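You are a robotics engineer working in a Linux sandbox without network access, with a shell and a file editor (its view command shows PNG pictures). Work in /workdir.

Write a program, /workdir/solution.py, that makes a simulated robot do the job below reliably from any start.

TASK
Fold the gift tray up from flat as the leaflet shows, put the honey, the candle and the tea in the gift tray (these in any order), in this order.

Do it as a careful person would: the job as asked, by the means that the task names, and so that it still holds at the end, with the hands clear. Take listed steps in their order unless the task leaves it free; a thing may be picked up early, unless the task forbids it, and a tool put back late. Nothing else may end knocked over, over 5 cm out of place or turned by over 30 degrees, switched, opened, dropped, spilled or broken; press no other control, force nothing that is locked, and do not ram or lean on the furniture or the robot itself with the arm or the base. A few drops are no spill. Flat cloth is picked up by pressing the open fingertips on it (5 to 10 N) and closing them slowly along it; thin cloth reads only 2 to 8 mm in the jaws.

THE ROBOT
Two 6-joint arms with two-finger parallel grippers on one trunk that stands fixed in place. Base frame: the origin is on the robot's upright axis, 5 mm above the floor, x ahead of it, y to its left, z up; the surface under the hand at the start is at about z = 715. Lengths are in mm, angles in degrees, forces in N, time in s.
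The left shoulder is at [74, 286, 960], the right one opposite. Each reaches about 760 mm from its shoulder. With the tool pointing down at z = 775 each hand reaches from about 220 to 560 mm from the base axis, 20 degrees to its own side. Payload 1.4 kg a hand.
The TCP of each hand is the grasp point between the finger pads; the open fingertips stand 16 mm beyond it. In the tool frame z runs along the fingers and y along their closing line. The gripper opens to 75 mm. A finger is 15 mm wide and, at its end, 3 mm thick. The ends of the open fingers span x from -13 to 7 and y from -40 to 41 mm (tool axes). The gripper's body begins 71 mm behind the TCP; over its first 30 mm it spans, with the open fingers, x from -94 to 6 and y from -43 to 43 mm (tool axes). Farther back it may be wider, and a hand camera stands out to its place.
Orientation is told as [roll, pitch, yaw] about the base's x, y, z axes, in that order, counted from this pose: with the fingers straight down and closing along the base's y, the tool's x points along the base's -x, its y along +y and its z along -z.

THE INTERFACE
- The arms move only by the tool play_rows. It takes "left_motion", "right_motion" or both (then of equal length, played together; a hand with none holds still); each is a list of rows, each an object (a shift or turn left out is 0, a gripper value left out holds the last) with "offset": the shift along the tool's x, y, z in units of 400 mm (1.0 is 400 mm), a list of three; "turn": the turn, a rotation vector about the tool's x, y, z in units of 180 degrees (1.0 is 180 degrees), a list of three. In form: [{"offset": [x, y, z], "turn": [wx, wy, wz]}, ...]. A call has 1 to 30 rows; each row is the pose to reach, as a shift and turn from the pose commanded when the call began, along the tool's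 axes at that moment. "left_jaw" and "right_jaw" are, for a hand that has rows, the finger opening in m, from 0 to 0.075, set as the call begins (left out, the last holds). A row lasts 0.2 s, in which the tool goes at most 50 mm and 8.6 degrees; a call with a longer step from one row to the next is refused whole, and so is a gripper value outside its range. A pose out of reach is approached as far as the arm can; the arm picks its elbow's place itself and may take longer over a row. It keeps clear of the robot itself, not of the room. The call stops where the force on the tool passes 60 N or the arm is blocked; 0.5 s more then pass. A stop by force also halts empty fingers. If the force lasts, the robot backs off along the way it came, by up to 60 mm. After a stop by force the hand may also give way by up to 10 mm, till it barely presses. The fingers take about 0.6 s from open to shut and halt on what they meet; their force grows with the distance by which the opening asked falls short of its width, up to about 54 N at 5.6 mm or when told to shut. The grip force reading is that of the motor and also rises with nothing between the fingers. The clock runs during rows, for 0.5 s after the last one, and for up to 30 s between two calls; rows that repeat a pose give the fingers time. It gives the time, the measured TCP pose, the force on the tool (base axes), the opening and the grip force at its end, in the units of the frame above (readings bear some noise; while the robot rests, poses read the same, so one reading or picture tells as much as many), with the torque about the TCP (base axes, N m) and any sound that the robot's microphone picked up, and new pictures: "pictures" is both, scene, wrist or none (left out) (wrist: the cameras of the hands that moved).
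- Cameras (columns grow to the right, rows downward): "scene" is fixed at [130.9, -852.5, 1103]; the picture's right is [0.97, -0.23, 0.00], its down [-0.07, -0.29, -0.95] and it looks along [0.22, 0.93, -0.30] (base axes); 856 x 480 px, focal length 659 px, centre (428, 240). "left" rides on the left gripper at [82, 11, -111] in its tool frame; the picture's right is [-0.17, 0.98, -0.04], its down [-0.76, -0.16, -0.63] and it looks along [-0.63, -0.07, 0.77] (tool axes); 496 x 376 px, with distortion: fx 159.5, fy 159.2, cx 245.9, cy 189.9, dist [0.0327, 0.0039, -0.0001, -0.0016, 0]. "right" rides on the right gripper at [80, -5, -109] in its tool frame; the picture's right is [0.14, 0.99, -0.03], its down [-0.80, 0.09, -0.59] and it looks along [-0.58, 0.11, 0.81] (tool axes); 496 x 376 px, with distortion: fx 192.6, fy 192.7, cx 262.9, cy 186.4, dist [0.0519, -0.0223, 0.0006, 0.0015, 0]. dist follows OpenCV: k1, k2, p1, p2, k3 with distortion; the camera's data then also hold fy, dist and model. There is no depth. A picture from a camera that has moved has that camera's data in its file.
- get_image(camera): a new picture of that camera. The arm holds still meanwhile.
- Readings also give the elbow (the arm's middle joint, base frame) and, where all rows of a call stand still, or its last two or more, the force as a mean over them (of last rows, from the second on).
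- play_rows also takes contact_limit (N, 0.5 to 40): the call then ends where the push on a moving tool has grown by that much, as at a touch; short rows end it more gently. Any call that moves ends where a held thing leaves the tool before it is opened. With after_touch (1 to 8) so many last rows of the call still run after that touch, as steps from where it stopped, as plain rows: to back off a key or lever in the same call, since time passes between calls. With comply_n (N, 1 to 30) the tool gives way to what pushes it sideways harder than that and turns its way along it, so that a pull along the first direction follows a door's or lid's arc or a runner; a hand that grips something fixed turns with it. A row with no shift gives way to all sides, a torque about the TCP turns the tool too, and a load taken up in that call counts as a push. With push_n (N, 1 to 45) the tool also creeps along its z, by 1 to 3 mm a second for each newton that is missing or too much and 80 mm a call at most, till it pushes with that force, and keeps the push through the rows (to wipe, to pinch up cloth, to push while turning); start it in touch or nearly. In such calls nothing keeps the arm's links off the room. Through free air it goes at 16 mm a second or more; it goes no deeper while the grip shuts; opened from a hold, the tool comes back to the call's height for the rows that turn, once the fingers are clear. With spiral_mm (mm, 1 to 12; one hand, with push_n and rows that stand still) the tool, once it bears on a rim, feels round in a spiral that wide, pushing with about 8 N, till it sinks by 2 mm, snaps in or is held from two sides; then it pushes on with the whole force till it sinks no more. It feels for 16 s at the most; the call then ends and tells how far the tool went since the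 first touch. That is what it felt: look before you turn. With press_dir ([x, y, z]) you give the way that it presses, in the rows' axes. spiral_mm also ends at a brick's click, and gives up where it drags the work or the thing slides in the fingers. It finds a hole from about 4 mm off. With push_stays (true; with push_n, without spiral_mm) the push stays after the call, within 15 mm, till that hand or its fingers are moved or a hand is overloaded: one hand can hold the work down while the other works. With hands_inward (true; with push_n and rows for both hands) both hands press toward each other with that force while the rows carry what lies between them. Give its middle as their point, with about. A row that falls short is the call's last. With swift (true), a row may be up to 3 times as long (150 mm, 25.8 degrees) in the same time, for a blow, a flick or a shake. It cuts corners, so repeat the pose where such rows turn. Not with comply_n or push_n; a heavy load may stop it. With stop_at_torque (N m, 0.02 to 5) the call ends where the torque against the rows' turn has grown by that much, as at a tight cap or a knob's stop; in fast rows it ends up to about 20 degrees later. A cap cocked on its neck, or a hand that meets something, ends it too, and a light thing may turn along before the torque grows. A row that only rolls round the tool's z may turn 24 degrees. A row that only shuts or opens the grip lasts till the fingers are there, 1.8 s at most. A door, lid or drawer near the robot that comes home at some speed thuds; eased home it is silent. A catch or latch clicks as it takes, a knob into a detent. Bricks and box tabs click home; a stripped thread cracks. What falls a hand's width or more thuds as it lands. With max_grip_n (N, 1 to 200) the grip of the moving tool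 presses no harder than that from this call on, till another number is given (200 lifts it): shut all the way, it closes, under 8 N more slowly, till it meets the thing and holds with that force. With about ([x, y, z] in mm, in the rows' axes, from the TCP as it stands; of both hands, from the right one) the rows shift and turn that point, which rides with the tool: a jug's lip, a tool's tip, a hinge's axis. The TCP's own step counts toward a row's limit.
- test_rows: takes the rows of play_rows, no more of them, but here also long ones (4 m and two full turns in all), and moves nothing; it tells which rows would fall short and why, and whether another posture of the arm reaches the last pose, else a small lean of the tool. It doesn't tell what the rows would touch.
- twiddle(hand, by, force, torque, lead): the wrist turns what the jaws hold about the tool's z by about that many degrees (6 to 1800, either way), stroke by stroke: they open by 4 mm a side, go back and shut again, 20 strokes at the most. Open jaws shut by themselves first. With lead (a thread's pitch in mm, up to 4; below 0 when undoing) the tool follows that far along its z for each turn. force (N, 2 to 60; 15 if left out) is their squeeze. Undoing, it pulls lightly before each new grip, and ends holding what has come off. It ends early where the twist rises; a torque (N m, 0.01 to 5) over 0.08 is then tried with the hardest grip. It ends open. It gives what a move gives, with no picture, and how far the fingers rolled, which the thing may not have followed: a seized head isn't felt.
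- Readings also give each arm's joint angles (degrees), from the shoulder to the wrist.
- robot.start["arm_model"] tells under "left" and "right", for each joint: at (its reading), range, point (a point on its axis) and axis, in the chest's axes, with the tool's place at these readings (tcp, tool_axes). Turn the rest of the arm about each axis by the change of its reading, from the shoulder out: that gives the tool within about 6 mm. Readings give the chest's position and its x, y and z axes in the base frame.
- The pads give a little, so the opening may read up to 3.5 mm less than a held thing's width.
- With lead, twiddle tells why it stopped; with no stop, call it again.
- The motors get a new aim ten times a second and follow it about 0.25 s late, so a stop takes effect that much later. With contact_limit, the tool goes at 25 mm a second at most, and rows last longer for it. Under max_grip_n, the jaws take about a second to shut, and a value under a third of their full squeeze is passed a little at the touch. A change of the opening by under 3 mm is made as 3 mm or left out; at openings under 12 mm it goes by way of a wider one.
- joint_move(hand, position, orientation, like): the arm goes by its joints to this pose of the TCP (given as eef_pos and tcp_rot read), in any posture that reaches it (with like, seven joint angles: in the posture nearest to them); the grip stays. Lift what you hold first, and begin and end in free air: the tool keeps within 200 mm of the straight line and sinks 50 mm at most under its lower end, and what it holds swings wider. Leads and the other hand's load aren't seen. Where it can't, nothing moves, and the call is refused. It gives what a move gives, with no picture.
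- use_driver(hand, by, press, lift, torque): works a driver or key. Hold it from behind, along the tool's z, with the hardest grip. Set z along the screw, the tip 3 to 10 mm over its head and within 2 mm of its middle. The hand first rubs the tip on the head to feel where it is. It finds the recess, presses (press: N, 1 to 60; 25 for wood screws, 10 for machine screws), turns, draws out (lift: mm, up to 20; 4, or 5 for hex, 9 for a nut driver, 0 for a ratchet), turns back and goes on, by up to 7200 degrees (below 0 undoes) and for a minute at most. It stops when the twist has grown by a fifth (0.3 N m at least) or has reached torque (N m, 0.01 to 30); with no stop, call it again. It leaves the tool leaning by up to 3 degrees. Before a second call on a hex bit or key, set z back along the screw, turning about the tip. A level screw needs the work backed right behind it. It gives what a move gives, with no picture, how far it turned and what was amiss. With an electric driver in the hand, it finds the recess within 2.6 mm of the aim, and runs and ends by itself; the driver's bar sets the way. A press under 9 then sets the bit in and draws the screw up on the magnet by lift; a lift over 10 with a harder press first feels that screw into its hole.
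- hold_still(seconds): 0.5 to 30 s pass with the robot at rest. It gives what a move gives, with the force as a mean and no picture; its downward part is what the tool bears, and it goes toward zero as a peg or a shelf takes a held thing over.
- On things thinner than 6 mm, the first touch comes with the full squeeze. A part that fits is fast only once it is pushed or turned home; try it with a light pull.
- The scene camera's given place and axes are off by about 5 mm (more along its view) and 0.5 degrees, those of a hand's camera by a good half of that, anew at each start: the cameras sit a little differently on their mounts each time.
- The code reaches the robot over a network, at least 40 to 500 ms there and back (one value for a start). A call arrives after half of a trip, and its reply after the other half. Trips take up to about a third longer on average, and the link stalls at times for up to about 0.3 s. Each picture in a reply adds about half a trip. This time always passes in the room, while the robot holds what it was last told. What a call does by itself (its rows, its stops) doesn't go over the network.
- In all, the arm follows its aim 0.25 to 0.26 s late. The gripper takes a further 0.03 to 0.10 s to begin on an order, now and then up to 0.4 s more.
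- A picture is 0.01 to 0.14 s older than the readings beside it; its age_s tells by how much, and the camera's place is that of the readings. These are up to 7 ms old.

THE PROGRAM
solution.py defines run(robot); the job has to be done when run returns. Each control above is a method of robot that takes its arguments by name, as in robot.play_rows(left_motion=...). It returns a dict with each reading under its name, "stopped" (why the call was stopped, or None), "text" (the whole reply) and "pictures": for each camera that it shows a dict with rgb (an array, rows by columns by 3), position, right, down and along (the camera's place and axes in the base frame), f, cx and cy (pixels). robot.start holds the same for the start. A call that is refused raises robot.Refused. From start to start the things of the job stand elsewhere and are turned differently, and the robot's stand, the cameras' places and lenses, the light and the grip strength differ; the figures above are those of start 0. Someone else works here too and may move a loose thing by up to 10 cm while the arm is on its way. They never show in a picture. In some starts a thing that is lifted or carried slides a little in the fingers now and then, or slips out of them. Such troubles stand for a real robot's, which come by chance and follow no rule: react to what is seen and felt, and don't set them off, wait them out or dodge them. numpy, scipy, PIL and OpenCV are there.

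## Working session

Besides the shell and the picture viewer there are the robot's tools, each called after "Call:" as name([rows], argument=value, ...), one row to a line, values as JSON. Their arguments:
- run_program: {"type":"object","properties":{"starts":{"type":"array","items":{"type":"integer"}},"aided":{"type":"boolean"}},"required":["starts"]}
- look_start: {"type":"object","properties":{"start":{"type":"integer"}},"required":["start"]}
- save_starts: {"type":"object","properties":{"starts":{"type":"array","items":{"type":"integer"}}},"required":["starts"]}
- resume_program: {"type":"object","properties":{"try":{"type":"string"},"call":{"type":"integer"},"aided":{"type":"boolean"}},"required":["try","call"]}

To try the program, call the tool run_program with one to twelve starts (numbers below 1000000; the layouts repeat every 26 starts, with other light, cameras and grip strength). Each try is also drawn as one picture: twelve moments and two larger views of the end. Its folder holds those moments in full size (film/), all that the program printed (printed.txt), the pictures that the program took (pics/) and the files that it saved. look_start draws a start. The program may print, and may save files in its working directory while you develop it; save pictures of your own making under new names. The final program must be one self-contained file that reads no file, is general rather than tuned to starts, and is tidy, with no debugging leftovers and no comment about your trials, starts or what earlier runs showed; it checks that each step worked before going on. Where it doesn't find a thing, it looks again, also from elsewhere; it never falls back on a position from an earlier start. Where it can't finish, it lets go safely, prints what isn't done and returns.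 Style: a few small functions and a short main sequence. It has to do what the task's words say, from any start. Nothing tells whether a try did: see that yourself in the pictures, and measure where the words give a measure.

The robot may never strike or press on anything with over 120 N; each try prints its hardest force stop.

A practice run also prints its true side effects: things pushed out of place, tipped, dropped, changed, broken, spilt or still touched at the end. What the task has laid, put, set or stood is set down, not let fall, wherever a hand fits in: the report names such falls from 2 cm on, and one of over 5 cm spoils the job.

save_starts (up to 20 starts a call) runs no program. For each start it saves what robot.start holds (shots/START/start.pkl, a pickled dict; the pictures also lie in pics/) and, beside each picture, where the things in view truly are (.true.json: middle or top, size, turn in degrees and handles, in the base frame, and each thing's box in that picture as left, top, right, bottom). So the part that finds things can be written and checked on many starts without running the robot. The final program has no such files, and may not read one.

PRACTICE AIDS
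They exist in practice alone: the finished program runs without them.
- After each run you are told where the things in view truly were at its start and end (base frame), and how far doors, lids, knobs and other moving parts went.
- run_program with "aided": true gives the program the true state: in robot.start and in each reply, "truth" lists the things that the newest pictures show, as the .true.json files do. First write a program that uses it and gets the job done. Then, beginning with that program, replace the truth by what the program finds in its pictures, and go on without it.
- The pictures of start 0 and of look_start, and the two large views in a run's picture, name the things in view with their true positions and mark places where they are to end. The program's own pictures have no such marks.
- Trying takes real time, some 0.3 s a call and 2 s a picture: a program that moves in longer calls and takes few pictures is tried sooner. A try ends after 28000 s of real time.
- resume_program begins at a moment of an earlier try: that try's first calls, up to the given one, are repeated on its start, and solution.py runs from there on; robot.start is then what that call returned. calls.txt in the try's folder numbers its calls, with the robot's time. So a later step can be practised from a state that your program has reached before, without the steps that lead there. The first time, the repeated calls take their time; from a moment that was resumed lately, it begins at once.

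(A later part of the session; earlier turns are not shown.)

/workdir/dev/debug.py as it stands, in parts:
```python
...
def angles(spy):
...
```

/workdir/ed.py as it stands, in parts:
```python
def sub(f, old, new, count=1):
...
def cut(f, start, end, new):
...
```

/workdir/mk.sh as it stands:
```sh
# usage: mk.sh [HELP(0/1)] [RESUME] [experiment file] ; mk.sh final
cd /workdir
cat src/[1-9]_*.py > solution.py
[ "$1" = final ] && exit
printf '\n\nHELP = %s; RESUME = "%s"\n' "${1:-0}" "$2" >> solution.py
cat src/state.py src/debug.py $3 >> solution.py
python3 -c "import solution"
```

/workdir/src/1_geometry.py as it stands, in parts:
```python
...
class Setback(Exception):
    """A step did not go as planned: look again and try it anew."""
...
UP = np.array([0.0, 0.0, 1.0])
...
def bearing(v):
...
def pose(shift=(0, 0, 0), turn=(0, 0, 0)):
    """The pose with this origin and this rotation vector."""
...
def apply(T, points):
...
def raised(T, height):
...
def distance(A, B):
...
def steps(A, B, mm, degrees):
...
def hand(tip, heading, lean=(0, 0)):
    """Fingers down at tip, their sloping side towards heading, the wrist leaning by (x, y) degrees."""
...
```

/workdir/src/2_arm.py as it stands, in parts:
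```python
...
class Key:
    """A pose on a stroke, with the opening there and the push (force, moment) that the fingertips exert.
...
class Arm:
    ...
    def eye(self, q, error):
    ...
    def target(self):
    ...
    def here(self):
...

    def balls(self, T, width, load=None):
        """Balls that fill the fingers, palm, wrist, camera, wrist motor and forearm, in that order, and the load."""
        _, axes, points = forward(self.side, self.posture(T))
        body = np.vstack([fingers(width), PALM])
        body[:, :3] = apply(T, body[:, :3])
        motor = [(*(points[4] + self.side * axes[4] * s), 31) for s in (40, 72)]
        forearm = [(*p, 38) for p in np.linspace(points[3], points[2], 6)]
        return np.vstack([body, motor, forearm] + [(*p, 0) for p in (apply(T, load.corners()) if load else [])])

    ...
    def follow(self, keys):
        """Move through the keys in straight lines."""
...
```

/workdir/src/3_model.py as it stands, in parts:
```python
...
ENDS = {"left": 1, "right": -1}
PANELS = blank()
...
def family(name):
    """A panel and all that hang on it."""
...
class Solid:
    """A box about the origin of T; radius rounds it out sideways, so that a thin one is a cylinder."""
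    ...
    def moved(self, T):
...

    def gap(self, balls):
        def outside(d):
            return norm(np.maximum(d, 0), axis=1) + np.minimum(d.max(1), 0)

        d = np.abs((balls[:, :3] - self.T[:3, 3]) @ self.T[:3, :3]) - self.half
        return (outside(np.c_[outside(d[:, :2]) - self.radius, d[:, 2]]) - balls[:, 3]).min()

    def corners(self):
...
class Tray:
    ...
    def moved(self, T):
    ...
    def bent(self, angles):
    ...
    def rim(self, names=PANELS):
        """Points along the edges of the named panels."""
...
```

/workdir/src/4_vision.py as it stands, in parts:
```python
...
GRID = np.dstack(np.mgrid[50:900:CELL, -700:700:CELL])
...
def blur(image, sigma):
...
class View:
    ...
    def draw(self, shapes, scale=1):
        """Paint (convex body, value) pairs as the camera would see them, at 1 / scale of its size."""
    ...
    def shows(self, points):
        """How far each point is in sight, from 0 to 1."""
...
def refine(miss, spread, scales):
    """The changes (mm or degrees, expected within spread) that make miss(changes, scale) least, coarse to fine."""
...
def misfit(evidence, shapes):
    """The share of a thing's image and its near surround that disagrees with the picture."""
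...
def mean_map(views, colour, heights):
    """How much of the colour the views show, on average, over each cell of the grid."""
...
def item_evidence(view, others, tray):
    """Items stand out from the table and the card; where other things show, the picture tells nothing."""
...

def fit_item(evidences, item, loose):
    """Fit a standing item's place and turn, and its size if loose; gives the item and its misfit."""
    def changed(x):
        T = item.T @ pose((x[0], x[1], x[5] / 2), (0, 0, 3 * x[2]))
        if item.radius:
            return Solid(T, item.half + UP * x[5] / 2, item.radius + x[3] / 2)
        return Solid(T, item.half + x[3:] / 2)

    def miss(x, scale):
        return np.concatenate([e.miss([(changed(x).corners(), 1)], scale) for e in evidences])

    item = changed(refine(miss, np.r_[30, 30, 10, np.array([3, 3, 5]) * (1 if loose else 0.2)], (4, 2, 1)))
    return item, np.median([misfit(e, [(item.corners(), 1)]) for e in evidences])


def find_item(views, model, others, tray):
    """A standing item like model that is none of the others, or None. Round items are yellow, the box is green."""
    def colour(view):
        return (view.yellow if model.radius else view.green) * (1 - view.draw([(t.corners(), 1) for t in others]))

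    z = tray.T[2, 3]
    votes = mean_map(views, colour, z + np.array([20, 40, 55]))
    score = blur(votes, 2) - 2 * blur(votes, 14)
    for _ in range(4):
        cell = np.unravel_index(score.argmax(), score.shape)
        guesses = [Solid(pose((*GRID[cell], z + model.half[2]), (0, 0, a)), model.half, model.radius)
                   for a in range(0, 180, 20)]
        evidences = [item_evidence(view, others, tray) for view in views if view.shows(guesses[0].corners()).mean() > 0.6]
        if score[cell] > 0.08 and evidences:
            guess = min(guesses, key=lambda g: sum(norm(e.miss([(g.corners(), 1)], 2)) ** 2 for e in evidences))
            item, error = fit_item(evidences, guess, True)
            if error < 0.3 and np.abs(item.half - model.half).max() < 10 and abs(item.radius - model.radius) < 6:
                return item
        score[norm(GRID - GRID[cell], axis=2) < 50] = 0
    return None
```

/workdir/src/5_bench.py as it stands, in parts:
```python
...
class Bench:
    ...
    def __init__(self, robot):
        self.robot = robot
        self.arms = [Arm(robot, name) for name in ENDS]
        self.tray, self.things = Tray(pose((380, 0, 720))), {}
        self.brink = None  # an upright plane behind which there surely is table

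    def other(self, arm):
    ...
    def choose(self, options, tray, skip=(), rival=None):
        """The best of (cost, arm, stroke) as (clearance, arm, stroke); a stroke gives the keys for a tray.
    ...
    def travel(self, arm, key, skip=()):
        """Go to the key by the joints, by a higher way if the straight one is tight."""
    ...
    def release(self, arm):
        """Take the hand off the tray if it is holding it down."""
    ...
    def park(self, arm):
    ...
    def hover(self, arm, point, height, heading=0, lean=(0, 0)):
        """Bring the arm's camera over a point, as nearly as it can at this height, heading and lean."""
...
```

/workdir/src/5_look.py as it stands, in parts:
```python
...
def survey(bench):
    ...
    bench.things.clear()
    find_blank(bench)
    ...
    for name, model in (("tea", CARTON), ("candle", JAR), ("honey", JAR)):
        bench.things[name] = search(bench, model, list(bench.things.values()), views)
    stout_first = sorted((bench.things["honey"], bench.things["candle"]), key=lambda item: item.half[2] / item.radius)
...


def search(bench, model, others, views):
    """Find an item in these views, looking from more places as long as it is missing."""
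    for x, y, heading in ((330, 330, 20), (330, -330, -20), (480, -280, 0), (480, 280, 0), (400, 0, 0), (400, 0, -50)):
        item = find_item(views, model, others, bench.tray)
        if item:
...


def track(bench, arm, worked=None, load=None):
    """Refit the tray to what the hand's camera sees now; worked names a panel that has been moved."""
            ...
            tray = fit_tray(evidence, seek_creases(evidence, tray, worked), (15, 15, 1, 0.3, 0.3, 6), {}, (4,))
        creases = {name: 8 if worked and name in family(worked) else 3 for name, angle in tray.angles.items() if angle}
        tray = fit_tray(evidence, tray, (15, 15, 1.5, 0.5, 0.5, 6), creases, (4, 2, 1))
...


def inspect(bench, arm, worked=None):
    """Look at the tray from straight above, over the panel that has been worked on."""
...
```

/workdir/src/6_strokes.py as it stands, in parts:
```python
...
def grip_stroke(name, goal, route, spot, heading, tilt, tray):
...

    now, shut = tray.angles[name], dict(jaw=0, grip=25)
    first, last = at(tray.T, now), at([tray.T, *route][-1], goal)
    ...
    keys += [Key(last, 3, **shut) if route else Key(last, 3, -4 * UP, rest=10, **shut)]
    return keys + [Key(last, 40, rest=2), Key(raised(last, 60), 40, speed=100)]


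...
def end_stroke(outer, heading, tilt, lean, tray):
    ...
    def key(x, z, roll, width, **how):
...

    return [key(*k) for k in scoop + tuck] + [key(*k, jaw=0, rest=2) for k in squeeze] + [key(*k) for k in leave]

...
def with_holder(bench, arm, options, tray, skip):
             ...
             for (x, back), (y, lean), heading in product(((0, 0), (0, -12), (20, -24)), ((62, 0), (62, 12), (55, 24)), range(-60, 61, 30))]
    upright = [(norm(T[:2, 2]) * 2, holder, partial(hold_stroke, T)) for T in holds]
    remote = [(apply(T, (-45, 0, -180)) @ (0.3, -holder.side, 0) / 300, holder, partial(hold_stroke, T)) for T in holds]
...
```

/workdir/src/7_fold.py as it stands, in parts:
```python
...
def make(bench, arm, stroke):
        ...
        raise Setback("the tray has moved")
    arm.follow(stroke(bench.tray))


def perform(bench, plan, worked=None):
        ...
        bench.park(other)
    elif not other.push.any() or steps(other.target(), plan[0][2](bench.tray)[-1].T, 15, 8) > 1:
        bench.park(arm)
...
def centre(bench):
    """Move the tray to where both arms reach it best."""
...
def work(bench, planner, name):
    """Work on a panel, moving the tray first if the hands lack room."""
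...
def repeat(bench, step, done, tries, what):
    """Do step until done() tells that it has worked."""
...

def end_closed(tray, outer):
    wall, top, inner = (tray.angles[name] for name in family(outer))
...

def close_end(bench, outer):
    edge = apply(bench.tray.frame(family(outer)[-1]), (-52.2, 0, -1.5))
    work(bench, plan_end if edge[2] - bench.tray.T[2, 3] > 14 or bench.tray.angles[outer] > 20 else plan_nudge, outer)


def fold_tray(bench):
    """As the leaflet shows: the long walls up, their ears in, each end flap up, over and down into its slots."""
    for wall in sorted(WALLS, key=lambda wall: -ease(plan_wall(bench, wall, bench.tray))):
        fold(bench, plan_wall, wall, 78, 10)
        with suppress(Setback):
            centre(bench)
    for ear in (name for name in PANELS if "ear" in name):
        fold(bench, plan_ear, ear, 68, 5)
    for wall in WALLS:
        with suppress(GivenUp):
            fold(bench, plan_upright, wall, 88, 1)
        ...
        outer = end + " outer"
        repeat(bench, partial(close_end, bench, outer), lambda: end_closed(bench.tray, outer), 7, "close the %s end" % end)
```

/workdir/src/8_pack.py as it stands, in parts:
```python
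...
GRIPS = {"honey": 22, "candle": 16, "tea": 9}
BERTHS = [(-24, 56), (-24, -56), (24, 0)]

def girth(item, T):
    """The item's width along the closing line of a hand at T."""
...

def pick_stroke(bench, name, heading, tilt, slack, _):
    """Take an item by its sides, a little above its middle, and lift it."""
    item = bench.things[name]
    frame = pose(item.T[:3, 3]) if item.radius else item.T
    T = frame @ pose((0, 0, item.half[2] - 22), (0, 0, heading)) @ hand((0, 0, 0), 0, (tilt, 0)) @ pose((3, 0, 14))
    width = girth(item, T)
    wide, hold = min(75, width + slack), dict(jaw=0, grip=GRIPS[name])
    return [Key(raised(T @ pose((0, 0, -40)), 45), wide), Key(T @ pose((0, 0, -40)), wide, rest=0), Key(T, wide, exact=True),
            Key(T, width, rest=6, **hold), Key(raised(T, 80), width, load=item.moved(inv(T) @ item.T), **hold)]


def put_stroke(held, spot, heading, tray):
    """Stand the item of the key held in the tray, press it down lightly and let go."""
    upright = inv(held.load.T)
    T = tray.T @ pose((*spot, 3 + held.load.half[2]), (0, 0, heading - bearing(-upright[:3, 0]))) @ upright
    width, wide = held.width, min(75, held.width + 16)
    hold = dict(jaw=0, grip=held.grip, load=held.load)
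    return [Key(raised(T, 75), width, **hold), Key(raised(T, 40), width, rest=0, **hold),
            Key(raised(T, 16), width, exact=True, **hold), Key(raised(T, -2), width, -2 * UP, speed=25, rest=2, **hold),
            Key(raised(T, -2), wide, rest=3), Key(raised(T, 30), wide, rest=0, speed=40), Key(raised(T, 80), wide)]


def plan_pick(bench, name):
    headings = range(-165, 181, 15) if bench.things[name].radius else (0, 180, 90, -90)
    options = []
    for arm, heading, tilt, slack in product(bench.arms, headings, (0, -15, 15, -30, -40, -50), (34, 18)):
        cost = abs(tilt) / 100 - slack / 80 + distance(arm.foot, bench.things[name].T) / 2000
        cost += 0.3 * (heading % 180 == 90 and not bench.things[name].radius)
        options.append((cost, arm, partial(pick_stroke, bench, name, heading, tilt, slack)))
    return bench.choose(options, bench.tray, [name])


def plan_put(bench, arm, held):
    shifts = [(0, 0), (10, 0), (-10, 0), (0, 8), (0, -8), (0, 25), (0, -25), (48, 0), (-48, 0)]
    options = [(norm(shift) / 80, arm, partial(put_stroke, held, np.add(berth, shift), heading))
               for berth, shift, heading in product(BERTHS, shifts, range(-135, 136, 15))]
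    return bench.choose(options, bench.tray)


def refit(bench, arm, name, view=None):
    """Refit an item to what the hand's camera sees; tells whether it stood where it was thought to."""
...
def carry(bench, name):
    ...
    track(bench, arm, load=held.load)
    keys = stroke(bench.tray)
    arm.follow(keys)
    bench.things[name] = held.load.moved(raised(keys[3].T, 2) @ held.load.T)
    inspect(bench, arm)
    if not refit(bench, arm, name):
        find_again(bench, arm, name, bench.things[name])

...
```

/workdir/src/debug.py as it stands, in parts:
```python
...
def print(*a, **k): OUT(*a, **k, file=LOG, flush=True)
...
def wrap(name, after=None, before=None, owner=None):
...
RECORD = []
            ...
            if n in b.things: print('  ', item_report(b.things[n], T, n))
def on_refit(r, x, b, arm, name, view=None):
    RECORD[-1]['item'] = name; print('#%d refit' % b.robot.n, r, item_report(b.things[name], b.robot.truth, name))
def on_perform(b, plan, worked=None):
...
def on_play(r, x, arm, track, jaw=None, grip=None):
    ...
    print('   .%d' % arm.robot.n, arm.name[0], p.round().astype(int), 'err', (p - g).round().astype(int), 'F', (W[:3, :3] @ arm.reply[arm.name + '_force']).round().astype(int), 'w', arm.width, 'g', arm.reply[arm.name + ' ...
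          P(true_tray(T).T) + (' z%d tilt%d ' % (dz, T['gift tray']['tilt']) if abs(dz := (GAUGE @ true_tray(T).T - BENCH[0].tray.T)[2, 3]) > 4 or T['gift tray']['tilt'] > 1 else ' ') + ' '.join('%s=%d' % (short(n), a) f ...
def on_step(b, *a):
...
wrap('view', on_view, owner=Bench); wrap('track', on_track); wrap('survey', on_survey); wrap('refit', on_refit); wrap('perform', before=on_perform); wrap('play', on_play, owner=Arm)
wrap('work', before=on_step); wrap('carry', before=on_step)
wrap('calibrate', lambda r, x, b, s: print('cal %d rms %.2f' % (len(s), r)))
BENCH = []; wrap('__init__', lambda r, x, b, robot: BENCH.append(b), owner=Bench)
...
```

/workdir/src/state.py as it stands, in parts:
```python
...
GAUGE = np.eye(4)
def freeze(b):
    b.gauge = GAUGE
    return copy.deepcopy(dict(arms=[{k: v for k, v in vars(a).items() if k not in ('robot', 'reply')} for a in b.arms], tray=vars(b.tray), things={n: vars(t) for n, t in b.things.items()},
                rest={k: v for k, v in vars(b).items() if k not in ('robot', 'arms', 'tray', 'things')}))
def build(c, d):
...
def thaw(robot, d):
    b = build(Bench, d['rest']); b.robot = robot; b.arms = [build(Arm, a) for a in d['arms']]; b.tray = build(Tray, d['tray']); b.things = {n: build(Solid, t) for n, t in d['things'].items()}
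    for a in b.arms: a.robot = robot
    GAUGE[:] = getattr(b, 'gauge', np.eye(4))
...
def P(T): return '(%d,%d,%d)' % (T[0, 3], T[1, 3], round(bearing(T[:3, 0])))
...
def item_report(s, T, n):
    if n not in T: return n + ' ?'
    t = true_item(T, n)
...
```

Call:
resume_program(try="037_start4", call=532, aided=true)

```text
start 4: the program ran to its end; ended at 1218 s after 94 calls; force stops 0; side effects: none; picture: runs/038_start4/film.png
truly, at the start (base frame, mm): gift tray middle [386.0, 106.0, 720.0], turned -104.0 degrees; honey middle [508.0, 396.0, 747.0], turned -128.0 degrees; gift tray inside top [390.0, 105.0, 721.0], turned -104.0 degrees; candle middle [419.0, -276.0, 755.0], turned 114.0 degrees; tea middle [304.0, -288.0, 757.0], turned -163.0 degrees; gift tray right inner wall middle [342.0, -78.0, 720.0], turned to 0.0 degrees (shut 90.0, open 0.0); gift tray left front ear middle [327.0, 253.0, 720.0], turned to 0.0 degrees (shut 90.0, open 0.0); gift tray right wall top middle [348.0, -50.0, 720.0], turned to 0.0 degrees (shut 90.0, open 0.0); gift tray right outer wall middle [355.0, -21.0, 720.0], turned to 0.0 degrees (shut 90.0, open 0.0); gift tray left outer wall middle [416.0, 232.0, 720.0], turned to 0.0 degrees (shut 90.0, open 0.0); gift tray front wall middle [295.0, 127.0, 720.0], turned to 0.0 degrees (shut 90.0, open 0.0); gift tray left wall top middle [423.0, 261.0, 720.0], turned to 0.0 degrees (shut 90.0, open 0.0); gift tray right front ear middle [266.0, 1.0, 720.0], turned to 0.0 degrees (shut 90.0, open 0.0); gift tray left inner wall middle [430.0, 290.0, 720.0], turned to 0.0 degrees (shut 90.0, open 0.0); gift tray right back ear middle [445.0, -42.0, 720.0], turned to 0.0 degrees (shut 90.0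, open 0.0); gift tray left back ear middle [505.0, 210.0, 720.0], turned to 0.0 degrees (shut 90.0, open 0.0)
truly, at the end (base frame, mm): gift tray middle [386.0, 101.0, 720.0], turned -90.0 degrees; honey middle [508.0, 396.0, 747.0], turned -128.0 degrees; gift tray inside top [390.0, 101.0, 721.0], turned -90.0 degrees; candle middle [419.0, -276.0, 755.0], turned 114.0 degrees; tea middle [304.0, -288.0, 757.0], turned -163.0 degrees; gift tray front wall middle [320.0, 101.0, 747.0], turned to 89.9 degrees (shut 90.0, open 0.0); gift tray left front ear middle [349.0, 201.0, 745.0], turned to 89.6 degrees (shut 90.0, open 0.0); gift tray right front ear middle [350.0, 1.0, 745.0], turned to 89.6 degrees (shut 90.0, open 0.0); gift tray left wall top middle [386.0, 201.0, 773.0], turned to 88.2 degrees (shut 90.0, open 0.0); gift tray right wall top middle [387.0, 1.0, 773.0], turned to 92.4 degrees (shut 90.0, open 0.0); gift tray left inner wall middle [386.0, 197.0, 747.0], turned to 91.0 degrees (shut 90.0, open 0.0); gift tray right inner wall middle [387.0, 5.0, 747.0], turned to 86.9 degrees (shut 90.0, open 0.0); gift tray left outer wall middle [386.0, 205.0, 747.0], turned to 89.5 degrees (shut 90.0, open 0.0); gift tray right outer wall middle [387.0, -2.0, 747.0], turned to 89.5 degrees (shut 90.0, open 0.0); gift tray back wall middle [453.0, 101.0, 747.0], turned to 89.9 degrees (shut 90.0, open 0.0); leaflet middle [664.0, -19.0, 838.0], turned -101.0 degrees
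truly, parts that move: gift tray right inner wall turns from 90 (shut) to 0 (open) degrees: 0 at the start, -0.4 to 119.7 on the way, 86.9 at the end; gift tray left front ear turns from 90 (shut) to 0 (open) degrees: 0 at the start, 0 to 90.1 on the way, 89.6 at the end; gift tray right wall top turns from 90 (shut) to 0 (open) degrees: 0 at the start, 0 to 100 on the way, 92.4 at the end; gift tray right outer wall turns from 90 (shut) to 0 (open) degrees: 0 at the start, 0 to 90.5 on the way, 89.5 at the end; gift tray left outer wall turns from 90 (shut) to 0 (open) degrees: 0 at the start, 0 to 90.5 on the way, 89.5 at the end; gift tray front wall turns from 90 (shut) to 0 (open) degrees: 0 at the start, 0 to 90.1 on the way, 89.9 at the end; gift tray left wall top turns from 90 (shut) to 0 (open) degrees: 0 at the start, 0 to 99.4 on the way, 88.2 at the end; gift tray right front ear turns from 90 (shut) to 0 (open) degrees: 0 at the start, 0 to 90 on the way, 89.6 at the end
END calls 614 time 1217.3 cpu 1
```

```bash
cd /workdir && sh lg.sh 038 520 545 | cut -c1-100; sh lg.sh 038 545 700 | grep -c ' z[0-9]';
```

```text
 .521 l [-92 40 99] err [-1 1 0] F [1 0 -2] w 40.3 g 0.0 (365,109,1) z63 tilt2 FW=90 BW=89 LFE=89 LB
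A down, wide
 .522 l [-90 37 44] err [1 -2 6] F [1 0 1] w 40.3 g 0.1 (367,107,1) z8 tilt3
 .523 l [-90 36 33] err [2 -3 7] F [0 0 1] w 75.0 g 0.1 (349,108,1)
 .524 l [-89 36 74] err [2 -3 8] F [0 0 -3] w 40.0 g 0.0 (370,107,2)
B close/open
 .526 l [-90 36 45] err [2 -3 8] F [0 0 1] w 40.0 g 0.1 (370,107,2)
 .527 l [-90 36 45] err [2 -3 7] F [0 0 1] w 2.0 g 51.2 (387,106,1) z2 tilt2
 .528 l [-90 36 45] err [2 -3 7] F [0 0 1] w 40.0 g 0.0 (386,106,1)
 .529 l [-89 36 74] err [2 -3 8] F [1 1 -3] w 40.0 g 0.1 (386,106,1)
C 0
 .531 l [-90 36 45] err [2 -3 8] F [-1 0 3] w 40.0 g 0.2 (386,106,1)
 .532 l [-90 36 44] err [2 -3 7] F [0 0 1] w 2.2 g 26.2 (387,106,0) z2 tilt2
 .533 l [-86 43 45] err [3 -6 7] F [1 -2 -1] w 2.2 g 25.7 (388,105,-6) z3 tilt3
 .534 l [-90 35 46] err [1 -4 8] F [-3 3 1] w 2.2 g 26.4 (386,105,0) z4 tilt2
 .535 l [-90 35 46] err [1 -4 8] F [-1 4 1] w 40.3 g 0.2 (385,105,0)
 .536 l [-91 36 74] err [1 -4 9] F [0 1 -2] w 40.3 g 0.0 (385,105,0)
C 1
 .538 l [-91 36 45] err [0 -3 8] F [0 1 2] w 40.3 g 0.1 (385,105,0)
 .539 l [-91 35 45] err [0 -4 7] F [0 0 0] w 2.2 g 26.4 (386,105,0) z2 tilt2
 .540 l [-91 26 46] err [3 -3 8] F [-1 3 1] w 2.2 g 25.7 (387,102,6) z3 tilt2
 .541 l [-89 35 45] err [3 -4 8] F [2 -3 0] w 2.2 g 26.1 (387,104,0) z3 tilt2
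 .542 l [-89 35 45] err [3 -4 8] F [1 -2 -1] w 40.3 g 0.2 (386,104,0)
 .543 l [-88 35 75] err [3 -4 9] F [0 -1 -2] w 40.3 g 0.0 (386,104,0)
C 2
 .545 l [-89 36 45] err [2 -3 7] F [0 0 2] w 40.3 g 0.0 (386,104,0)
29
```

```bash
cd /workdir && python3 - <<'E'
from ed import *
sub('6_strokes.py','''    return keys + [Key(last, 40, rest=2), Key(raised(last, 60), 40, speed=100)]''',
'''    return keys + [Key(last, 50), Key(raised(last, -8), 30), Key(raised(last, 32), 30), Key(raised(last, 32), rest=2)]''')
sub('6_strokes.py','''    now, shut = tray.angles[name], dict(jaw=0, grip=25)''','''    now, shut = tray.angles[name], dict(jaw=0, grip=18)''')
sub('6_strokes.py','''    upright = [(norm(T[:2, 2]) * 2, holder, partial(hold_stroke, T)) for T in holds]''','''    upright = [(2 * norm(T[:2, 2]) - 0.6 * holder.bears_on(tray.T @ T), holder, partial(hold_stroke, T)) for T in holds]''')
sub('2_arm.py','''    def balls(self''','''    def bears_on(self, T):
        return self.push.any() and steps(self.target(), T, 15, 8) == 1

    def balls(self''')
sub('7_fold.py','''    elif not other.push.any() or steps(other.target(), plan[0][2](bench.tray)[-1].T, 15, 8) > 1:''','''    elif not other.bears_on(plan[0][2](bench.tray)[-1].T):''')
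sub('7_fold.py','''    arm.follow(stroke(bench.tray))
''','''    keys = stroke(bench.tray)
    arm.follow(keys)
    for _ in range(3):
        if arm.width > 1 and not keys[-1].width:  # the card clings to a pad: set it down again
            arm.follow(keys[-5:])
''')
cut('7_fold.py','def end_closed','def fold_tray','''def close_end(bench, outer):
    """Lift an end flap, or roll it over if it is lifted; it is shut once its tabs have clicked and it stays upright."""
    clicks = sum(arm.clicks for arm in bench.arms)
    try:
        lifted = bench.tray.rim(family(outer))[:, 2].max() > bench.tray.T[2, 3] + 17
        work(bench, plan_end if lifted else plan_nudge, outer)
    finally:
        bench.tabs[outer] += sum(arm.clicks for arm in bench.arms) - clicks
    if abs(bench.tray.angles[outer] - 90) > 10:
        bench.tabs[outer] = 0
    if bench.tabs[outer] >= 2:
        bench.tray = bench.tray.bent({name: 90 for name in PANELS if name.startswith(outer.split()[0])})


''')
sub('7_fold.py','lambda: end_closed(bench.tray, outer), 7,','lambda: bench.tabs[outer] >= 2, 8,')
sub('5_bench.py','''        self.brink = None''','''        self.tabs = {end + " outer": 0 for end in ENDS}  # how many have clicked into their slots
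        self.astray = {}  # items that are no longer where they were last seen
        self.brink = None''')
sub('5_look.py','for name, angle in tray.angles.items() if angle}','for name, angle in tray.angles.items() if angle % 90}')
sub('6_strokes.py','''    return [key(*k) for k in scoop + tuck] +''','''    if tray.angles[outer] > 80:
        scoop, tuck = [], [(36, 90, 0, 55), (36, 20, 0, 55), tuck[-1]]
    return [key(*k) for k in scoop + tuck] +''')
# items
sub('3_model.py','''    def gap(self''','''    def footing(self):
        """The level frame under its middle; its y axis is level however it lies."""
        return pose((*self.T[:2, 3], self.corners()[:, 2].min()), (0, 0, bearing(self.T[:3, 1]) - 90))

    def postures(self, footing):
        """The ways it may lie there, upright first."""
        turned = [self.moved(pose(turn=turn)) for turn in ((0, 0, 0), (0, 90, 0))]
        turned += [] if self.radius else [Solid(np.eye(4), self.half[[0, 2, 1]])]
        return [solid.moved(footing @ inv(solid.footing()) @ solid.T) for solid in turned]

    def gap(self''')
cut('4_vision.py','def fit_item',None,'''def fit_item(evidences, item, loose):
    """Fit an item's place and turn, and if loose the size of a standing one; gives the item and its misfit."""
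    def changed(x):
        grown = np.r_[x, 0, 0, 0][3:6] / 2
        T = footing @ pose((x[0], x[1], grown[2]), (0, 0, 3 * x[2])) @ inv(footing) @ item.T
        return Solid(T, item.half + UP * grown, item.radius + grown[0]) if item.radius else Solid(T, item.half + grown)

    def miss(x, scale):
        return np.concatenate([e.miss([(changed(x).corners(), 1)], scale) for e in evidences]) / len(evidences) ** 0.5

    footing = item.footing()
    item = changed(refine(miss, (30, 30, 10, 2, 0.7, 3)[:6 if loose else 3], (4, 2, 1)))
    return item, np.median([misfit(e, [(item.corners(), 1)]) for e in evidences])


def find_item(views, model, others, tray, new):
    """An item like model that is none of the others, or None. Round items are yellow and the box is green.

    A new one stands upright and is of unknown size; one that has gone astray may lie on its side.
    """
    def colour(view):
        return (view.yellow if model.radius else view.green) * (1 - view.draw([(t.corners(), 1) for t in others]))

    def error(guess, scale=2):
        return sum(norm(e.miss([(guess.corners(), 1)], scale)) ** 2 for e in evidences)

    z = tray.T[2, 3]
    votes = mean_map(views, colour, z + np.array([20, 40, 55]))
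    score = blur(votes, 2) - 2 * blur(votes, 14)
    for _ in range(4):
        cell = np.unravel_index(score.argmax(), score.shape)
        guesses = list(zip(*(model.postures(pose((*GRID[cell], z), (0, 0, a))) for a in range(0, 180, 20))))
        evidences = [item_evidence(view, others, tray) for view in views if view.shows(guesses[0][0].corners()).mean() > 0.6]
        if score[cell] > 0.08 and evidences:
            fits = [fit_item(evidences, min(turns, key=error), new) for turns in guesses[:1 if new else 3]]
            item, share = min(fits, key=lambda fit: error(fit[0], 1))
            if share < 0.3 and np.abs(item.half - model.half).max() * new < 10 and abs(item.radius - model.radius) < 6:
                return item
        score[norm(GRID - GRID[cell], axis=2) < 50] = 0
    return None


''')
sub('5_look.py','''search(bench, model, list(bench.things.values()), views)''','''search(bench, model, views, True)''')
sub('5_look.py','''def search(bench, model, others, views):''','''def search(bench, model, views, new):''')
sub('5_look.py','''find_item(views, model, others, bench.tray)''','''find_item(views, model, list(bench.things.values()), bench.tray, new)''')
cut('8_pack.py','def girth',None,'''def pick_stroke(bench, name, heading, tilt, slack, _):
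    """Take an item by its sides, a little below its top, and lift it."""
    item = bench.things[name]
    footing, height = item.footing(), np.ptp(item.corners()[:, 2])
    T = footing @ pose((0, 0, max(22, height - 22)), (0, 0, heading)) @ hand((0, 0, 0), 0, (tilt, 0)) @ pose((3, 0, 14))
    width = np.ptp(item.corners() @ T[:3, 1])
    wide, hold = min(75, width + slack), dict(jaw=0, grip=GRIPS[name])
    return [Key(raised(T @ pose((0, 0, -45)), 40), wide), Key(T @ pose((0, 0, -45)), wide, rest=0), Key(T, wide, exact=True),
            Key(T, width, rest=6, **hold), Key(raised(T, 80), width, load=item.moved(inv(T) @ item.T), **hold)]


def put_stroke(held, spot, heading, tray):
    """Set the item of the key held down in the tray, press it lightly on the base and let go."""
    hold = inv(held.load.moved(held.T @ held.load.T).footing()) @ held.T
    T = tray.T @ pose((*spot, 3), (0, 0, heading + 90 - bearing(hold[:3, 1]))) @ hold
    width, wide, shut = held.width, min(75, held.width + 16), dict(jaw=0, grip=held.grip, load=held.load)
    return [Key(raised(T, 75), width, **shut), Key(raised(T, 40), width, rest=0, **shut),
            Key(raised(T, 16), width, exact=True, **shut), Key(raised(T, -2), width, -2 * UP, speed=25, rest=2, **shut),
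            Key(raised(T, -2), wide, rest=3), Key(raised(T, 30), wide, rest=0, speed=40), Key(raised(T, 80), wide)]


def plan_pick(bench, name):
    item = bench.things[name]
    any_way = item.radius and item.T[2, 2] > 0.5
    options = []
    for arm, heading, tilt, slack in product(bench.arms, range(0, 360, 15 if any_way else 90), (0, -15, 15, -30, -40, -50), (34, 18)):
        width = np.ptp(item.corners() @ (item.footing() @ pose(turn=(0, 0, heading)))[:3, 1])
        cost = abs(tilt) / 100 + width / 50 - slack / 80 + distance(arm.foot, item.T) / 2000
        options += [(cost, arm, partial(pick_stroke, bench, name, heading, tilt, slack))] * int(width < 62)
    return bench.choose(options, bench.tray, [name])


def plan_put(bench, arm, held):
    shifts = [(0, 0), (10, 0), (-10, 0), (0, 8), (0, -8), (0, 25), (0, -25), (48, 0), (-48, 0)]
    options = [(norm(shift) / 80, arm, partial(put_stroke, held, np.add(berth, shift), heading))
               for berth, shift, heading in product(BERTHS, shifts, range(-135, 136, 15))]
    return bench.choose(options, bench.tray)[2]


def refit(bench, view, name):
    """Refit an item to the view; if it is not where it was thought to be, it has gone astray."""
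    item = bench.things.pop(name)
    fitted, error = fit_item([item_evidence(view, bench.things.values(), bench.tray)], item, False)
    if error < 0.3 and distance(item.T, fitted.T) < 18:
        bench.things[name] = fitted
    else:
        bench.astray[name] = item


def round_up(bench):
    """Find the items that have gone astray, looking first where they were last."""
    for name, item in list(bench.astray.items()):
        arm = min(bench.arms, key=lambda arm: distance(arm.foot, item.T))
        bench.park(bench.other(arm))
        inspect(bench, arm)
        views = [bench.view(arm.name)]
        for heading, aside in ((30, 40), (-30, -40)):
            bench.hover(arm, np.r_[item.T[:2, 3] + (0, aside), bench.tray.T[2, 3]], 170, heading)
            views.append(bench.view(arm.name))
        bench.things[name] = search(bench, item, views, False)
        del bench.astray[name]


def take(bench, name):
    """Pick an item up; gives the arm and the keys that it went through."""
    clearance, arm, stroke = plan_pick(bench, name)
    if clearance < 0:
        raise Setback("there is no room to take the " + name)
    bench.park(bench.other(arm))
    bench.release(arm)
    bench.travel(arm, stroke(bench.tray)[0])
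    refit(bench, bench.view(arm.name, near=bench.things[name]), name)
    if bench.astray:
        raise Setback("the %s has moved" % name)
    keys = stroke(bench.tray)
    bench.astray[name] = bench.things.pop(name)
    arm.follow(keys)
    if arm.width < 25:
        raise Setback("the %s is not in the jaws" % name)
    return arm, keys


def carry(bench, name):
    """Take one item to the tray and see that it, and all that were there, are in it."""
    arm, pick = take(bench, name)
    held = pick[-1]
    try:
        bench.travel(arm, plan_put(bench, arm, held)(bench.tray)[0])
        track(bench, arm, load=held.load)
        put = plan_put(bench, arm, held)(bench.tray)
        bench.travel(arm, put[0])
    except Setback:
        bench.astray[name] = held.load.moved(arm.here() @ held.load.T)
        if arm.width > 25:
            bench.travel(arm, held)
            arm.follow(pick[::-1])
        raise
    arm.follow(put[1:4])
    bench.astray[name] = held.load.moved(raised(put[3].T, 2) @ held.load.T)
    arm.follow(put[4:])
    bench.things[name] = bench.astray.pop(name)
    inspect(bench, arm)
    view = bench.view(arm.name)
    for packed in [name for name in GRIPS if name not in unpacked(bench)]:
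        refit(bench, view, packed)


def unpacked(bench):
    def inside(item):
        return (np.abs(apply(inv(bench.tray.T), item.T[:3, 3])[:2]) < (54, 82)).all()

    return [name for name in GRIPS if name in bench.astray or not inside(bench.things[name])]


def pack_next(bench):
    round_up(bench)
    if unpacked(bench):
        carry(bench, max(unpacked(bench), key=lambda name: plan_pick(bench, name)[0]))


def pack(bench):
    with suppress(Setback):
        centre(bench)
    repeat(bench, partial(pack_next, bench), lambda: not unpacked(bench), 12, "put all three items in the tray")


''')
sub('debug.py','''def on_refit(r, x, b, arm, name, view=None):
    RECORD[-1]['item'] = name; print('#%d refit' % b.robot.n, r, item_report(b.things[name], b.robot.truth, name))''','''def on_refit(r, x, b, view, name):
    RECORD[-1]['item'] = name; print('#%d refit' % b.robot.n, name in b.things, item_report({**b.things, **b.astray}[name], b.robot.truth, name))
def on_round(r, x, b):
    for n in x: print('#%d found' % b.robot.n, n in b.things and item_report(b.things[n], b.robot.truth, n), n in b.things and b.things[n].T[2, 2])''')
sub('debug.py',"wrap('carry', before=on_step)","wrap('pack_next', before=lambda b: on_step(b, 'pack')); wrap('round_up', on_round, lambda b: list(b.astray))")
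sub('debug.py',''' if 'gift tray' in T else '')''',''' + ''.join(' %s=%s' % (n[0].upper(), ','.join('%d' % round(v) for v in [*apply(W @ GAUGE, T[n]['centre']) - (0, 0, T[n]['size'][2] / 2), T[n]['tilt']])) for n in GRIPS if n in T and min(BENCH[0].tabs.values()) > 1) if 'gift tray' in T else '')''')
sub('state.py',"things={n: vars(t) for n, t in b.things.items()},","things={n: vars(t) for n, t in b.things.items()}, astray={n: vars(t) for n, t in b.astray.items()},")
sub('state.py',"('robot', 'arms', 'tray', 'things')","('robot', 'arms', 'tray', 'things', 'astray')")
sub('state.py',"    for a in b.arms: a.robot = robot","    b.astray = {n: build(Solid, t) for n, t in d.get('astray', {}).items()}; vars(b).setdefault('tabs', {'left outer': 2 * (b.tray.angles['left outer'] > 80), 'right outer': 2 * (b.tray.angles['right outer'] > 80)})\n    b.tray = b.tray.bent({n: 90 for n in PANELS if b.tabs.get(n.split()[0] + ' outer', 0) > 1})\n    for a in b.arms: a.robot = robot")
sub('state.py',"return n + ' ?'","return '%s %s %s r%d' % (n, P(s.T), s.half * 2, s.radius)")
E
sed -i 's/=(-?\\d+)/=([-,\\d]+)/' lg.sh; sh mk.sh 1 037_start4/s437
```

```text
(no output)
```

Call:
resume_program(try="037_start4", call=437, aided=true)

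```text
start 4: the program ran to its end; ended at 1085 s after 101 calls; force stops 0; side effects: gift tea broken; picture: runs/039_start4/film.png
truly, at the start (base frame, mm): gift tray middle [386.0, 106.0, 720.0], turned -104.0 degrees; honey middle [508.0, 396.0, 747.0], turned -128.0 degrees; gift tray inside top [390.0, 105.0, 721.0], turned -104.0 degrees; candle middle [419.0, -276.0, 755.0], turned 114.0 degrees; tea middle [304.0, -288.0, 757.0], turned -163.0 degrees; gift tray right inner wall middle [342.0, -78.0, 720.0], turned to 0.0 degrees (shut 90.0, open 0.0); gift tray left front ear middle [327.0, 253.0, 720.0], turned to 0.0 degrees (shut 90.0, open 0.0); gift tray right wall top middle [348.0, -50.0, 720.0], turned to 0.0 degrees (shut 90.0, open 0.0); gift tray right outer wall middle [355.0, -21.0, 720.0], turned to 0.0 degrees (shut 90.0, open 0.0); gift tray left outer wall middle [416.0, 232.0, 720.0], turned to 0.0 degrees (shut 90.0, open 0.0); gift tray front wall middle [295.0, 127.0, 720.0], turned to 0.0 degrees (shut 90.0, open 0.0); gift tray left wall top middle [423.0, 261.0, 720.0], turned to 0.0 degrees (shut 90.0, open 0.0); gift tray right front ear middle [266.0, 1.0, 720.0], turned to 0.0 degrees (shut 90.0, open 0.0); gift tray left inner wall middle [430.0, 290.0, 720.0], turned to 0.0 degrees (shut 90.0, open 0.0); gift tray right back ear middle [445.0, -42.0, 720.0], turned to 0.0 degrees (shut 90.0, open 0.0); gift tray left back ear middle [505.0, 210.0, 720.0], turned to 0.0 degrees (shut 90.0, open 0.0)
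truly, at the end (base frame, mm): gift tray middle [396.0, 40.0, 720.0], turned -91.0 degrees; honey middle [368.0, 99.0, 750.0], turned 125.0 degrees; gift tray inside top [400.0, 39.0, 721.0], turned -91.0 degrees; candle middle [369.0, -19.0, 758.0], turned 76.0 degrees; tea middle [416.0, 39.0, 760.0], turned 119.0 degrees; gift tray left wall top middle [398.0, 140.0, 773.0], turned to 88.3 degrees (shut 90.0, open 0.0); gift tray left front ear middle [361.0, 140.0, 745.0], turned to 89.6 degrees (shut 90.0, open 0.0); gift tray left outer wall middle [398.0, 143.0, 747.0], turned to 89.5 degrees (shut 90.0, open 0.0); gift tray left inner wall middle [398.0, 136.0, 747.0], turned to 90.9 degrees (shut 90.0, open 0.0); gift tray right wall top middle [394.0, -61.0, 773.0], turned to 86.7 degrees (shut 90.0, open 0.0); gift tray right front ear middle [357.0, -60.0, 745.0], turned to 89.6 degrees (shut 90.0, open 0.0); gift tray right outer wall middle [394.0, -64.0, 747.0], turned to 89.5 degrees (shut 90.0, open 0.0); gift tray right inner wall middle [394.0, -57.0, 747.0], turned to 92.5 degrees (shut 90.0, open 0.0); gift tray front wall middle [329.0, 41.0, 747.0], turned to 89.4 degrees (shut 90.0, open 0.0); gift tray back wall middle [463.0, 38.0, 747.0], turned to 89.4 degrees (shut 90.0, open 0.0)
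truly, parts that move: gift tray right inner wall turns from 90 (shut) to 0 (open) degrees: 0 at the start, -0.4 to 119.7 on the way, 92.5 at the end; gift tray left front ear turns from 90 (shut) to 0 (open) degrees: 0 at the start, 0 to 90.1 on the way, 89.6 at the end; gift tray right wall top turns from 90 (shut) to 0 (open) degrees: 0 at the start, 0 to 100 on the way, 86.7 at the end; gift tray right outer wall turns from 90 (shut) to 0 (open) degrees: 0 at the start, 0 to 90.5 on the way, 89.5 at the end; gift tray left outer wall turns from 90 (shut) to 0 (open) degrees: 0 at the start, 0 to 90.5 on the way, 89.5 at the end; gift tray front wall turns from 90 (shut) to 0 (open) degrees: 0 at the start, 0 to 89.4 on the way, 89.4 at the end; gift tray left wall top turns from 90 (shut) to 0 (open) degrees: 0 at the start, 0 to 99.4 on the way, 88.3 at the end; gift tray right front ear turns from 90 (shut) to 0 (open) degrees: 0 at the start, 0 to 90 on the way, 89.6 at the end
Trying again to put all three items in the tray: the tray does not look as expected
Trying again to put all three items in the tray: the tray does not look as expected
Trying again to put all three items in the tray: the tray does not look as expected
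Trying again to put all three items in the tray: the tray does not look as expected
Trying again to put all three items in the tray: the tray does not look as expected
Trying again to put all three items in the tray: the tray does not look as expected
Not done: could not put all three items in the tray; the steps after it are left undone.
END calls 538 time 1085.0 cpu 23
```

```bash
cd /workdir && sh lg.sh 039 452 532 | cut -c1-130
```

```text
 .452 l [-2 30 129] err [-1 0 -1] F [-4 2 -1] w 0.0 g 39.0 (396,40,-1)
#453 track (396,40,-1) d[0.9 1.2 2.3] -1.0 tilt0 FW=89+10
#453 t915 STEP pack
 .454 l [103 356 101] err [-1 0 -1] F [-6 -3 -1] w 75.0 g 0.1 (396,40,-1) H=99,358,-2,0 C=33,-316,-2,0 T=-81,-332,-3,0
#455 refit True honey (508,396,-128) d[5.4 0.5 -0.6] size[0. 0. -1.2] r-1.2 yaw0 tilt0
 .456 l [102 355 99] err [-1 -1 -4] F [5 2 0] w 75.0 g 0.1 (396,40,-1)
 .457 l [101 357 14] err [-1 0 -4] F [0 0 2] w 75.0 g 0.2 (396,40,-1)
 .458 l [101 356 14] err [-2 0 -4] F [2 0 -1] w 75.0 g 0.0 (396,40,-1)
 .459 l [100 356 15] err [-3 0 -2] F [0 0 -2] w 75.0 g 0.0 (396,40,-1)
 .460 l [103 357 18] err [1 1 0] F [0 0 -1] w 75.0 g 0.1 (396,40,-1)
 .461 l [105 359 19] err [3 3 2] F [2 1 0] w 45.1 g 21.0 (396,40,-1) H=100,357,-2,0
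 .462 l [101 358 96] err [-2 2 -2] F [1 0 -3] w 45.1 g 20.1 (396,40,-1) H=96,357,74,1
 .463 l [21 3 90] err [-5 1 -8] F [3 -2 -3] w 45.1 g 20.6 (396,40,-1) H=20,4,68,1
#464 track (396,40,-1) d[-0.2 -1.4 3.5] -1.3 tilt0
 .465 l [-28 58 92] err [-1 0 -6] F [4 -3 -3] w 45.1 g 20.4 (396,40,-1) H=-30,57,71,1 C=36,-313,-3,0 T=-79,-330,-4,0
 .466 l [-30 60 34] err [-4 2 -5] F [-1 0 -1] w 45.1 g 21.2 (396,40,-1) H=-32,58,13,1
 .467 l [-30 58 36] err [-3 0 -3] F [0 1 -3] w 45.1 g 20.4 (396,40,-1) H=-31,58,14,1
 .468 l [-27 59 37] err [-1 1 -2] F [0 0 -4] w 45.1 g 20.6 (396,40,-1) H=-29,57,16,1
 .469 l [-25 56 38] err [1 -2 0] F [0 0 -3] w 45.1 g 20.4 (396,40,-1) H=-27,56,17,1
 .470 l [-29 59 21] err [-2 1 0] F [-1 1 4] w 45.1 g 20.4 (396,40,-1) H=-30,59,0,1
 .471 l [-29 59 20] err [-2 1 0] F [0 0 0] w 59.1 g 0.0 (396,40,-1) H=-30,59,0,0
 .472 l [-25 57 108] err [1 -1 5] F [0 0 -1] w 59.1 g 0.0 (396,40,-1)
 .473 l [-2 32 129] err [-2 2 -1] F [-4 3 -1] w 0.0 g 39.3 (396,40,-1)
#474 track (396,40,-1) d[3.2 1.5 2.2] -0.9 tilt0 BW=89+6
#475 refit True honey (368,99,125) d[2.7 2.2 2.9] size[0. 0. -1.2] r-1.2 yaw0 tilt0
#475 t961 STEP pack
 .476 l [-118 307 207] err [-2 2 0] F [3 0 0] w 0.0 g 39.3 (396,40,-1) H=-33,57,1,0 C=30,-317,-2,0 T=-84,-332,-3,0
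 .477 r [23 -314 118] err [0 1 -1] F [-3 -1 -1] w 74.5 g 0.0 (396,40,-1)
#478 refit True candle (419,-276,114) d[-7.3 2.2 -0.7] size[0. 0. -1.4] r-0.8 yaw0 tilt0
 .479 r [20 -313 117] err [0 0 -2] F [5 0 0] w 74.5 g 0.0 (396,40,-1)
 .480 r [18 -313 32] err [-2 1 -2] F [0 -1 2] w 74.5 g 0.0 (396,40,-1)
 .481 r [20 -315 35] err [0 -1 1] F [1 0 -1] w 74.5 g 0.2 (396,40,-1)
 .482 r [20 -313 35] err [0 1 1] F [3 0 -2] w 74.5 g 0.0 (396,40,-1)
 .483 r [21 -314 34] err [1 0 0] F [3 1 -1] w 74.5 g 0.2 (396,40,-1)
 .484 r [20 -314 32] err [0 0 -1] F [3 0 0] w 45.4 g 15.2 (396,40,-1) C=31,-316,-2,0
 .485 r [18 -314 110] err [-2 -1 -3] F [-2 1 -4] w 45.4 g 15.0 (396,40,-1) C=30,-316,76,0
 .486 r [-28 -54 111] err [-2 -1 -3] F [-1 -1 0] w 45.4 g 14.8 (396,40,-1) C=-22,-59,77,1
#487 track (396,40,-1) d[-2.3 0.8 1.3] -0.7 tilt0
 .488 r [-27 -53 110] err [-1 0 -3] F [4 2 -1] w 45.4 g 14.3 (396,40,-1) H=-27,57,2,0 C=-22,-58,76,1 T=-80,-331,-2,0
 .489 r [-29 -54 51] err [-3 0 -4] F [1 -1 0] w 45.4 g 13.9 (396,40,-1) C=-23,-59,17,1
 .490 r [-25 -55 50] err [1 -2 -4] F [2 2 -2] w 45.4 g 14.7 (396,40,-1) C=-21,-58,16,1
 .491 r [-28 -57 50] err [-2 -3 -5] F [3 2 -3] w 45.4 g 14.5 (396,40,-1) C=-23,-61,15,1
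 .492 r [-28 -56 52] err [-2 -2 -2] F [0 0 -2] w 45.4 g 14.4 (396,40,-1) C=-22,-61,17,1
 .493 r [-29 -56 36] err [-3 -3 0] F [0 -1 3] w 45.4 g 14.3 (396,40,-1) C=-23,-62,2,1
 .494 r [-28 -55 36] err [-2 -1 -1] F [-1 0 0] w 59.4 g 0.0 (396,40,-1) C=-23,-62,2,0
 .495 r [-25 -52 123] err [0 1 4] F [0 1 -2] w 59.4 g 0.1 (396,40,-1) C=-23,-61,2,0
 .496 r [-2 -30 128] err [-2 0 -2] F [-4 -4 0] w 0.0 g 39.7 (396,40,-1)
#497 track (396,40,-1) d[1.3 0.7 0.7] -0.8 tilt0 BW=89+4
#498 refit True honey (368,99,125) d[0.3 0.3 2.9] size[0. 0. -1.2] r-1.2 yaw0 tilt0
#498 refit True candle (369,-19,76) d[-1.4 1.7 0.7] size[0. 0. -1.4] r-0.8 yaw0 tilt0
#498 t1004 STEP pack
 .499 r [-88 -332 131] err [0 0 0] F [2 1 1] w 66.9 g 0.0 (396,40,-1) H=-31,57,2,0 C=-26,-61,2,0 T=-83,-331,-1,0
#500 refit True tea (304,-288,-163) d[-9.2 0.1 2.9] size[0.5 -8.4 4.7] r0.0 yaw0 tilt0
 .501 r [-95 -333 130] err [0 0 -1] F [3 1 0] w 66.9 g 0.1 (396,40,-1)
 .502 r [-97 -332 46] err [-2 0 0] F [-1 1 2] w 66.9 g 0.1 (396,40,-1)
 .503 r [-95 -333 45] err [0 0 -1] F [-3 0 1] w 66.9 g 0.0 (396,40,-1)
#504 TEXT heard: crack
 .504 r [-91 -332 45] err [4 1 -1] F [1 2 3] w 34.7 g 6.1 (396,40,-1) T=-82,-332,-1,0
 .505 r [-97 -332 125] err [-2 0 -1] F [0 1 -2] w 34.7 g 6.4 (396,40,-1) T=-88,-334,80,1
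 .506 r [20 5 121] err [-3 2 -4] F [-4 -4 -2] w 34.7 g 6.5 (396,40,-1) T=21,3,76,1
#507 track (396,40,-1) d[0.2 1.1 0.7] -0.4 tilt0
 .508 r [21 5 121] err [-1 2 -4] F [-1 -1 0] w 34.7 g 6.6 (396,40,-1) H=-30,57,2,0 T=22,2,76,1
 .509 r [18 3 60] err [-5 0 -6] F [0 0 0] w 34.7 g 5.9 (396,40,-1) T=20,0,14,1
 .510 r [23 0 60] err [0 -2 -5] F [0 0 -3] w 34.7 g 6.8 (396,40,-1) T=22,0,14,1
 .511 r [21 3 63] err [-1 0 -2] F [1 0 -2] w 34.7 g 6.3 (396,40,-1) T=23,0,17,1
 .512 r [22 0 64] err [0 -2 -2] F [0 0 -2] w 34.7 g 5.9 (396,40,-1)
 .513 r [20 -1 48] err [-2 -3 1] F [-1 -1 3] w 34.7 g 5.7 (396,40,-1) T=21,-2,2,1
 .514 r [22 2 48] err [0 -1 0] F [0 -1 -1] w 48.7 g 0.0 (396,40,-1) T=20,-2,2,0
 .515 r [24 3 136] err [1 0 6] F [0 0 -3] w 48.7 g 0.1 (396,40,-1)
 .516 r [-2 -31 129] err [-2 -1 -1] F [-5 -5 -2] w 0.0 g 40.1 (396,40,-1)
#517 track (396,40,-1) d[0.6 0.9 1.3] -0.6 tilt0 BW=89+4
#518 refit True honey (368,99,125) d[-0.9 0.8 2.9] size[0. 0. -1.2] r-1.2 yaw0 tilt0
#518 refit True candle (369,-19,76) d[-1.8 1.5 0.7] size[0. 0. -1.4] r-0.8 yaw0 tilt0
#518 refit False tea (416,39,119) d[4.3 1.5 3.6] size[0.5 -8.4 4.7] r0.0 yaw0 tilt0
#518 t1045 STEP pack
 .519 r [-93 -384 207] err [0 0 -1] F [3 0 0] w 0.0 g 39.5 (396,40,-1) T=19,-1,1,0
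 .520 l [0 29 129] err [0 -1 -1] F [-5 3 -1] w 0.0 g 39.3 (396,40,-1)
#521 track (396,40,-1) d[0.6 0.9 1.3] -0.6 tilt0 BW=89+4
#521 found False False
Trying again to put all three items in the tray: the tray does not look as expected
#521 t1054 STEP pack
 .522 l [0 29 129] err [0 -1 -1] F [-5 3 0] w 0.0 g 39.2 (396,40,-1)
#523 track (396,40,-1) d[0.6 0.9 1.3] -0.6 tilt0 BW=89+4
#523 found False False
Trying again to put all three items in the tray: the tray does not look as expected
#523 t1057 STEP pack
 .524 l [0 29 129] err [0 -1 -1] F [-4 2 -1] w 0.0 g 39.3 (396,40,-1)
#525 track (396,40,-1) d[0.6 0.9 1.3] -0.6 tilt0 BW=89+4
#525 found False False
Trying again to put all three items in the tray: the tray does not look as expected
#525 t1060 STEP pack
 .526 l [0 29 129] err [0 -1 -1] F [-5 2 0] w 0.0 g 39.2 (396,40,-1)
#527 track (396,40,-1) d[0.6 0.9 1.3] -0.6 tilt0 BW=89+4
#527 found False False
Trying again to put all three items in the tray: the tray does not look as expected
#527 t1063 STEP pack
 .528 l [0 29 129] err [0 -1 -1] F [-3 3 0] w 0.0 g 39.1 (396,40,-1)
#529 track (396,40,-1) d[0.6 0.9 1.3] -0.6 tilt0 BW=89+4
#529 found False False
Trying again to put all three items in the tray: the tray does not look as expected
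#529 t1066 STEP pack
 .530 l [0 29 129] err [0 -1 -1] F [-4 3 0] w 0.0 g 39.4 (396,40,-1)
#531 track (396,40,-1) d[0.6 0.9 1.3] -0.6 tilt0 BW=89+4
#531 found False False
Trying again to put all three items in the tray: the tray does not look as expected
#531 t1069 STEP pack
 .532 l [0 29 129] err [0 -1 -1] F [-4 4 0] w 0.0 g 39.4 (396,40,-1)
```

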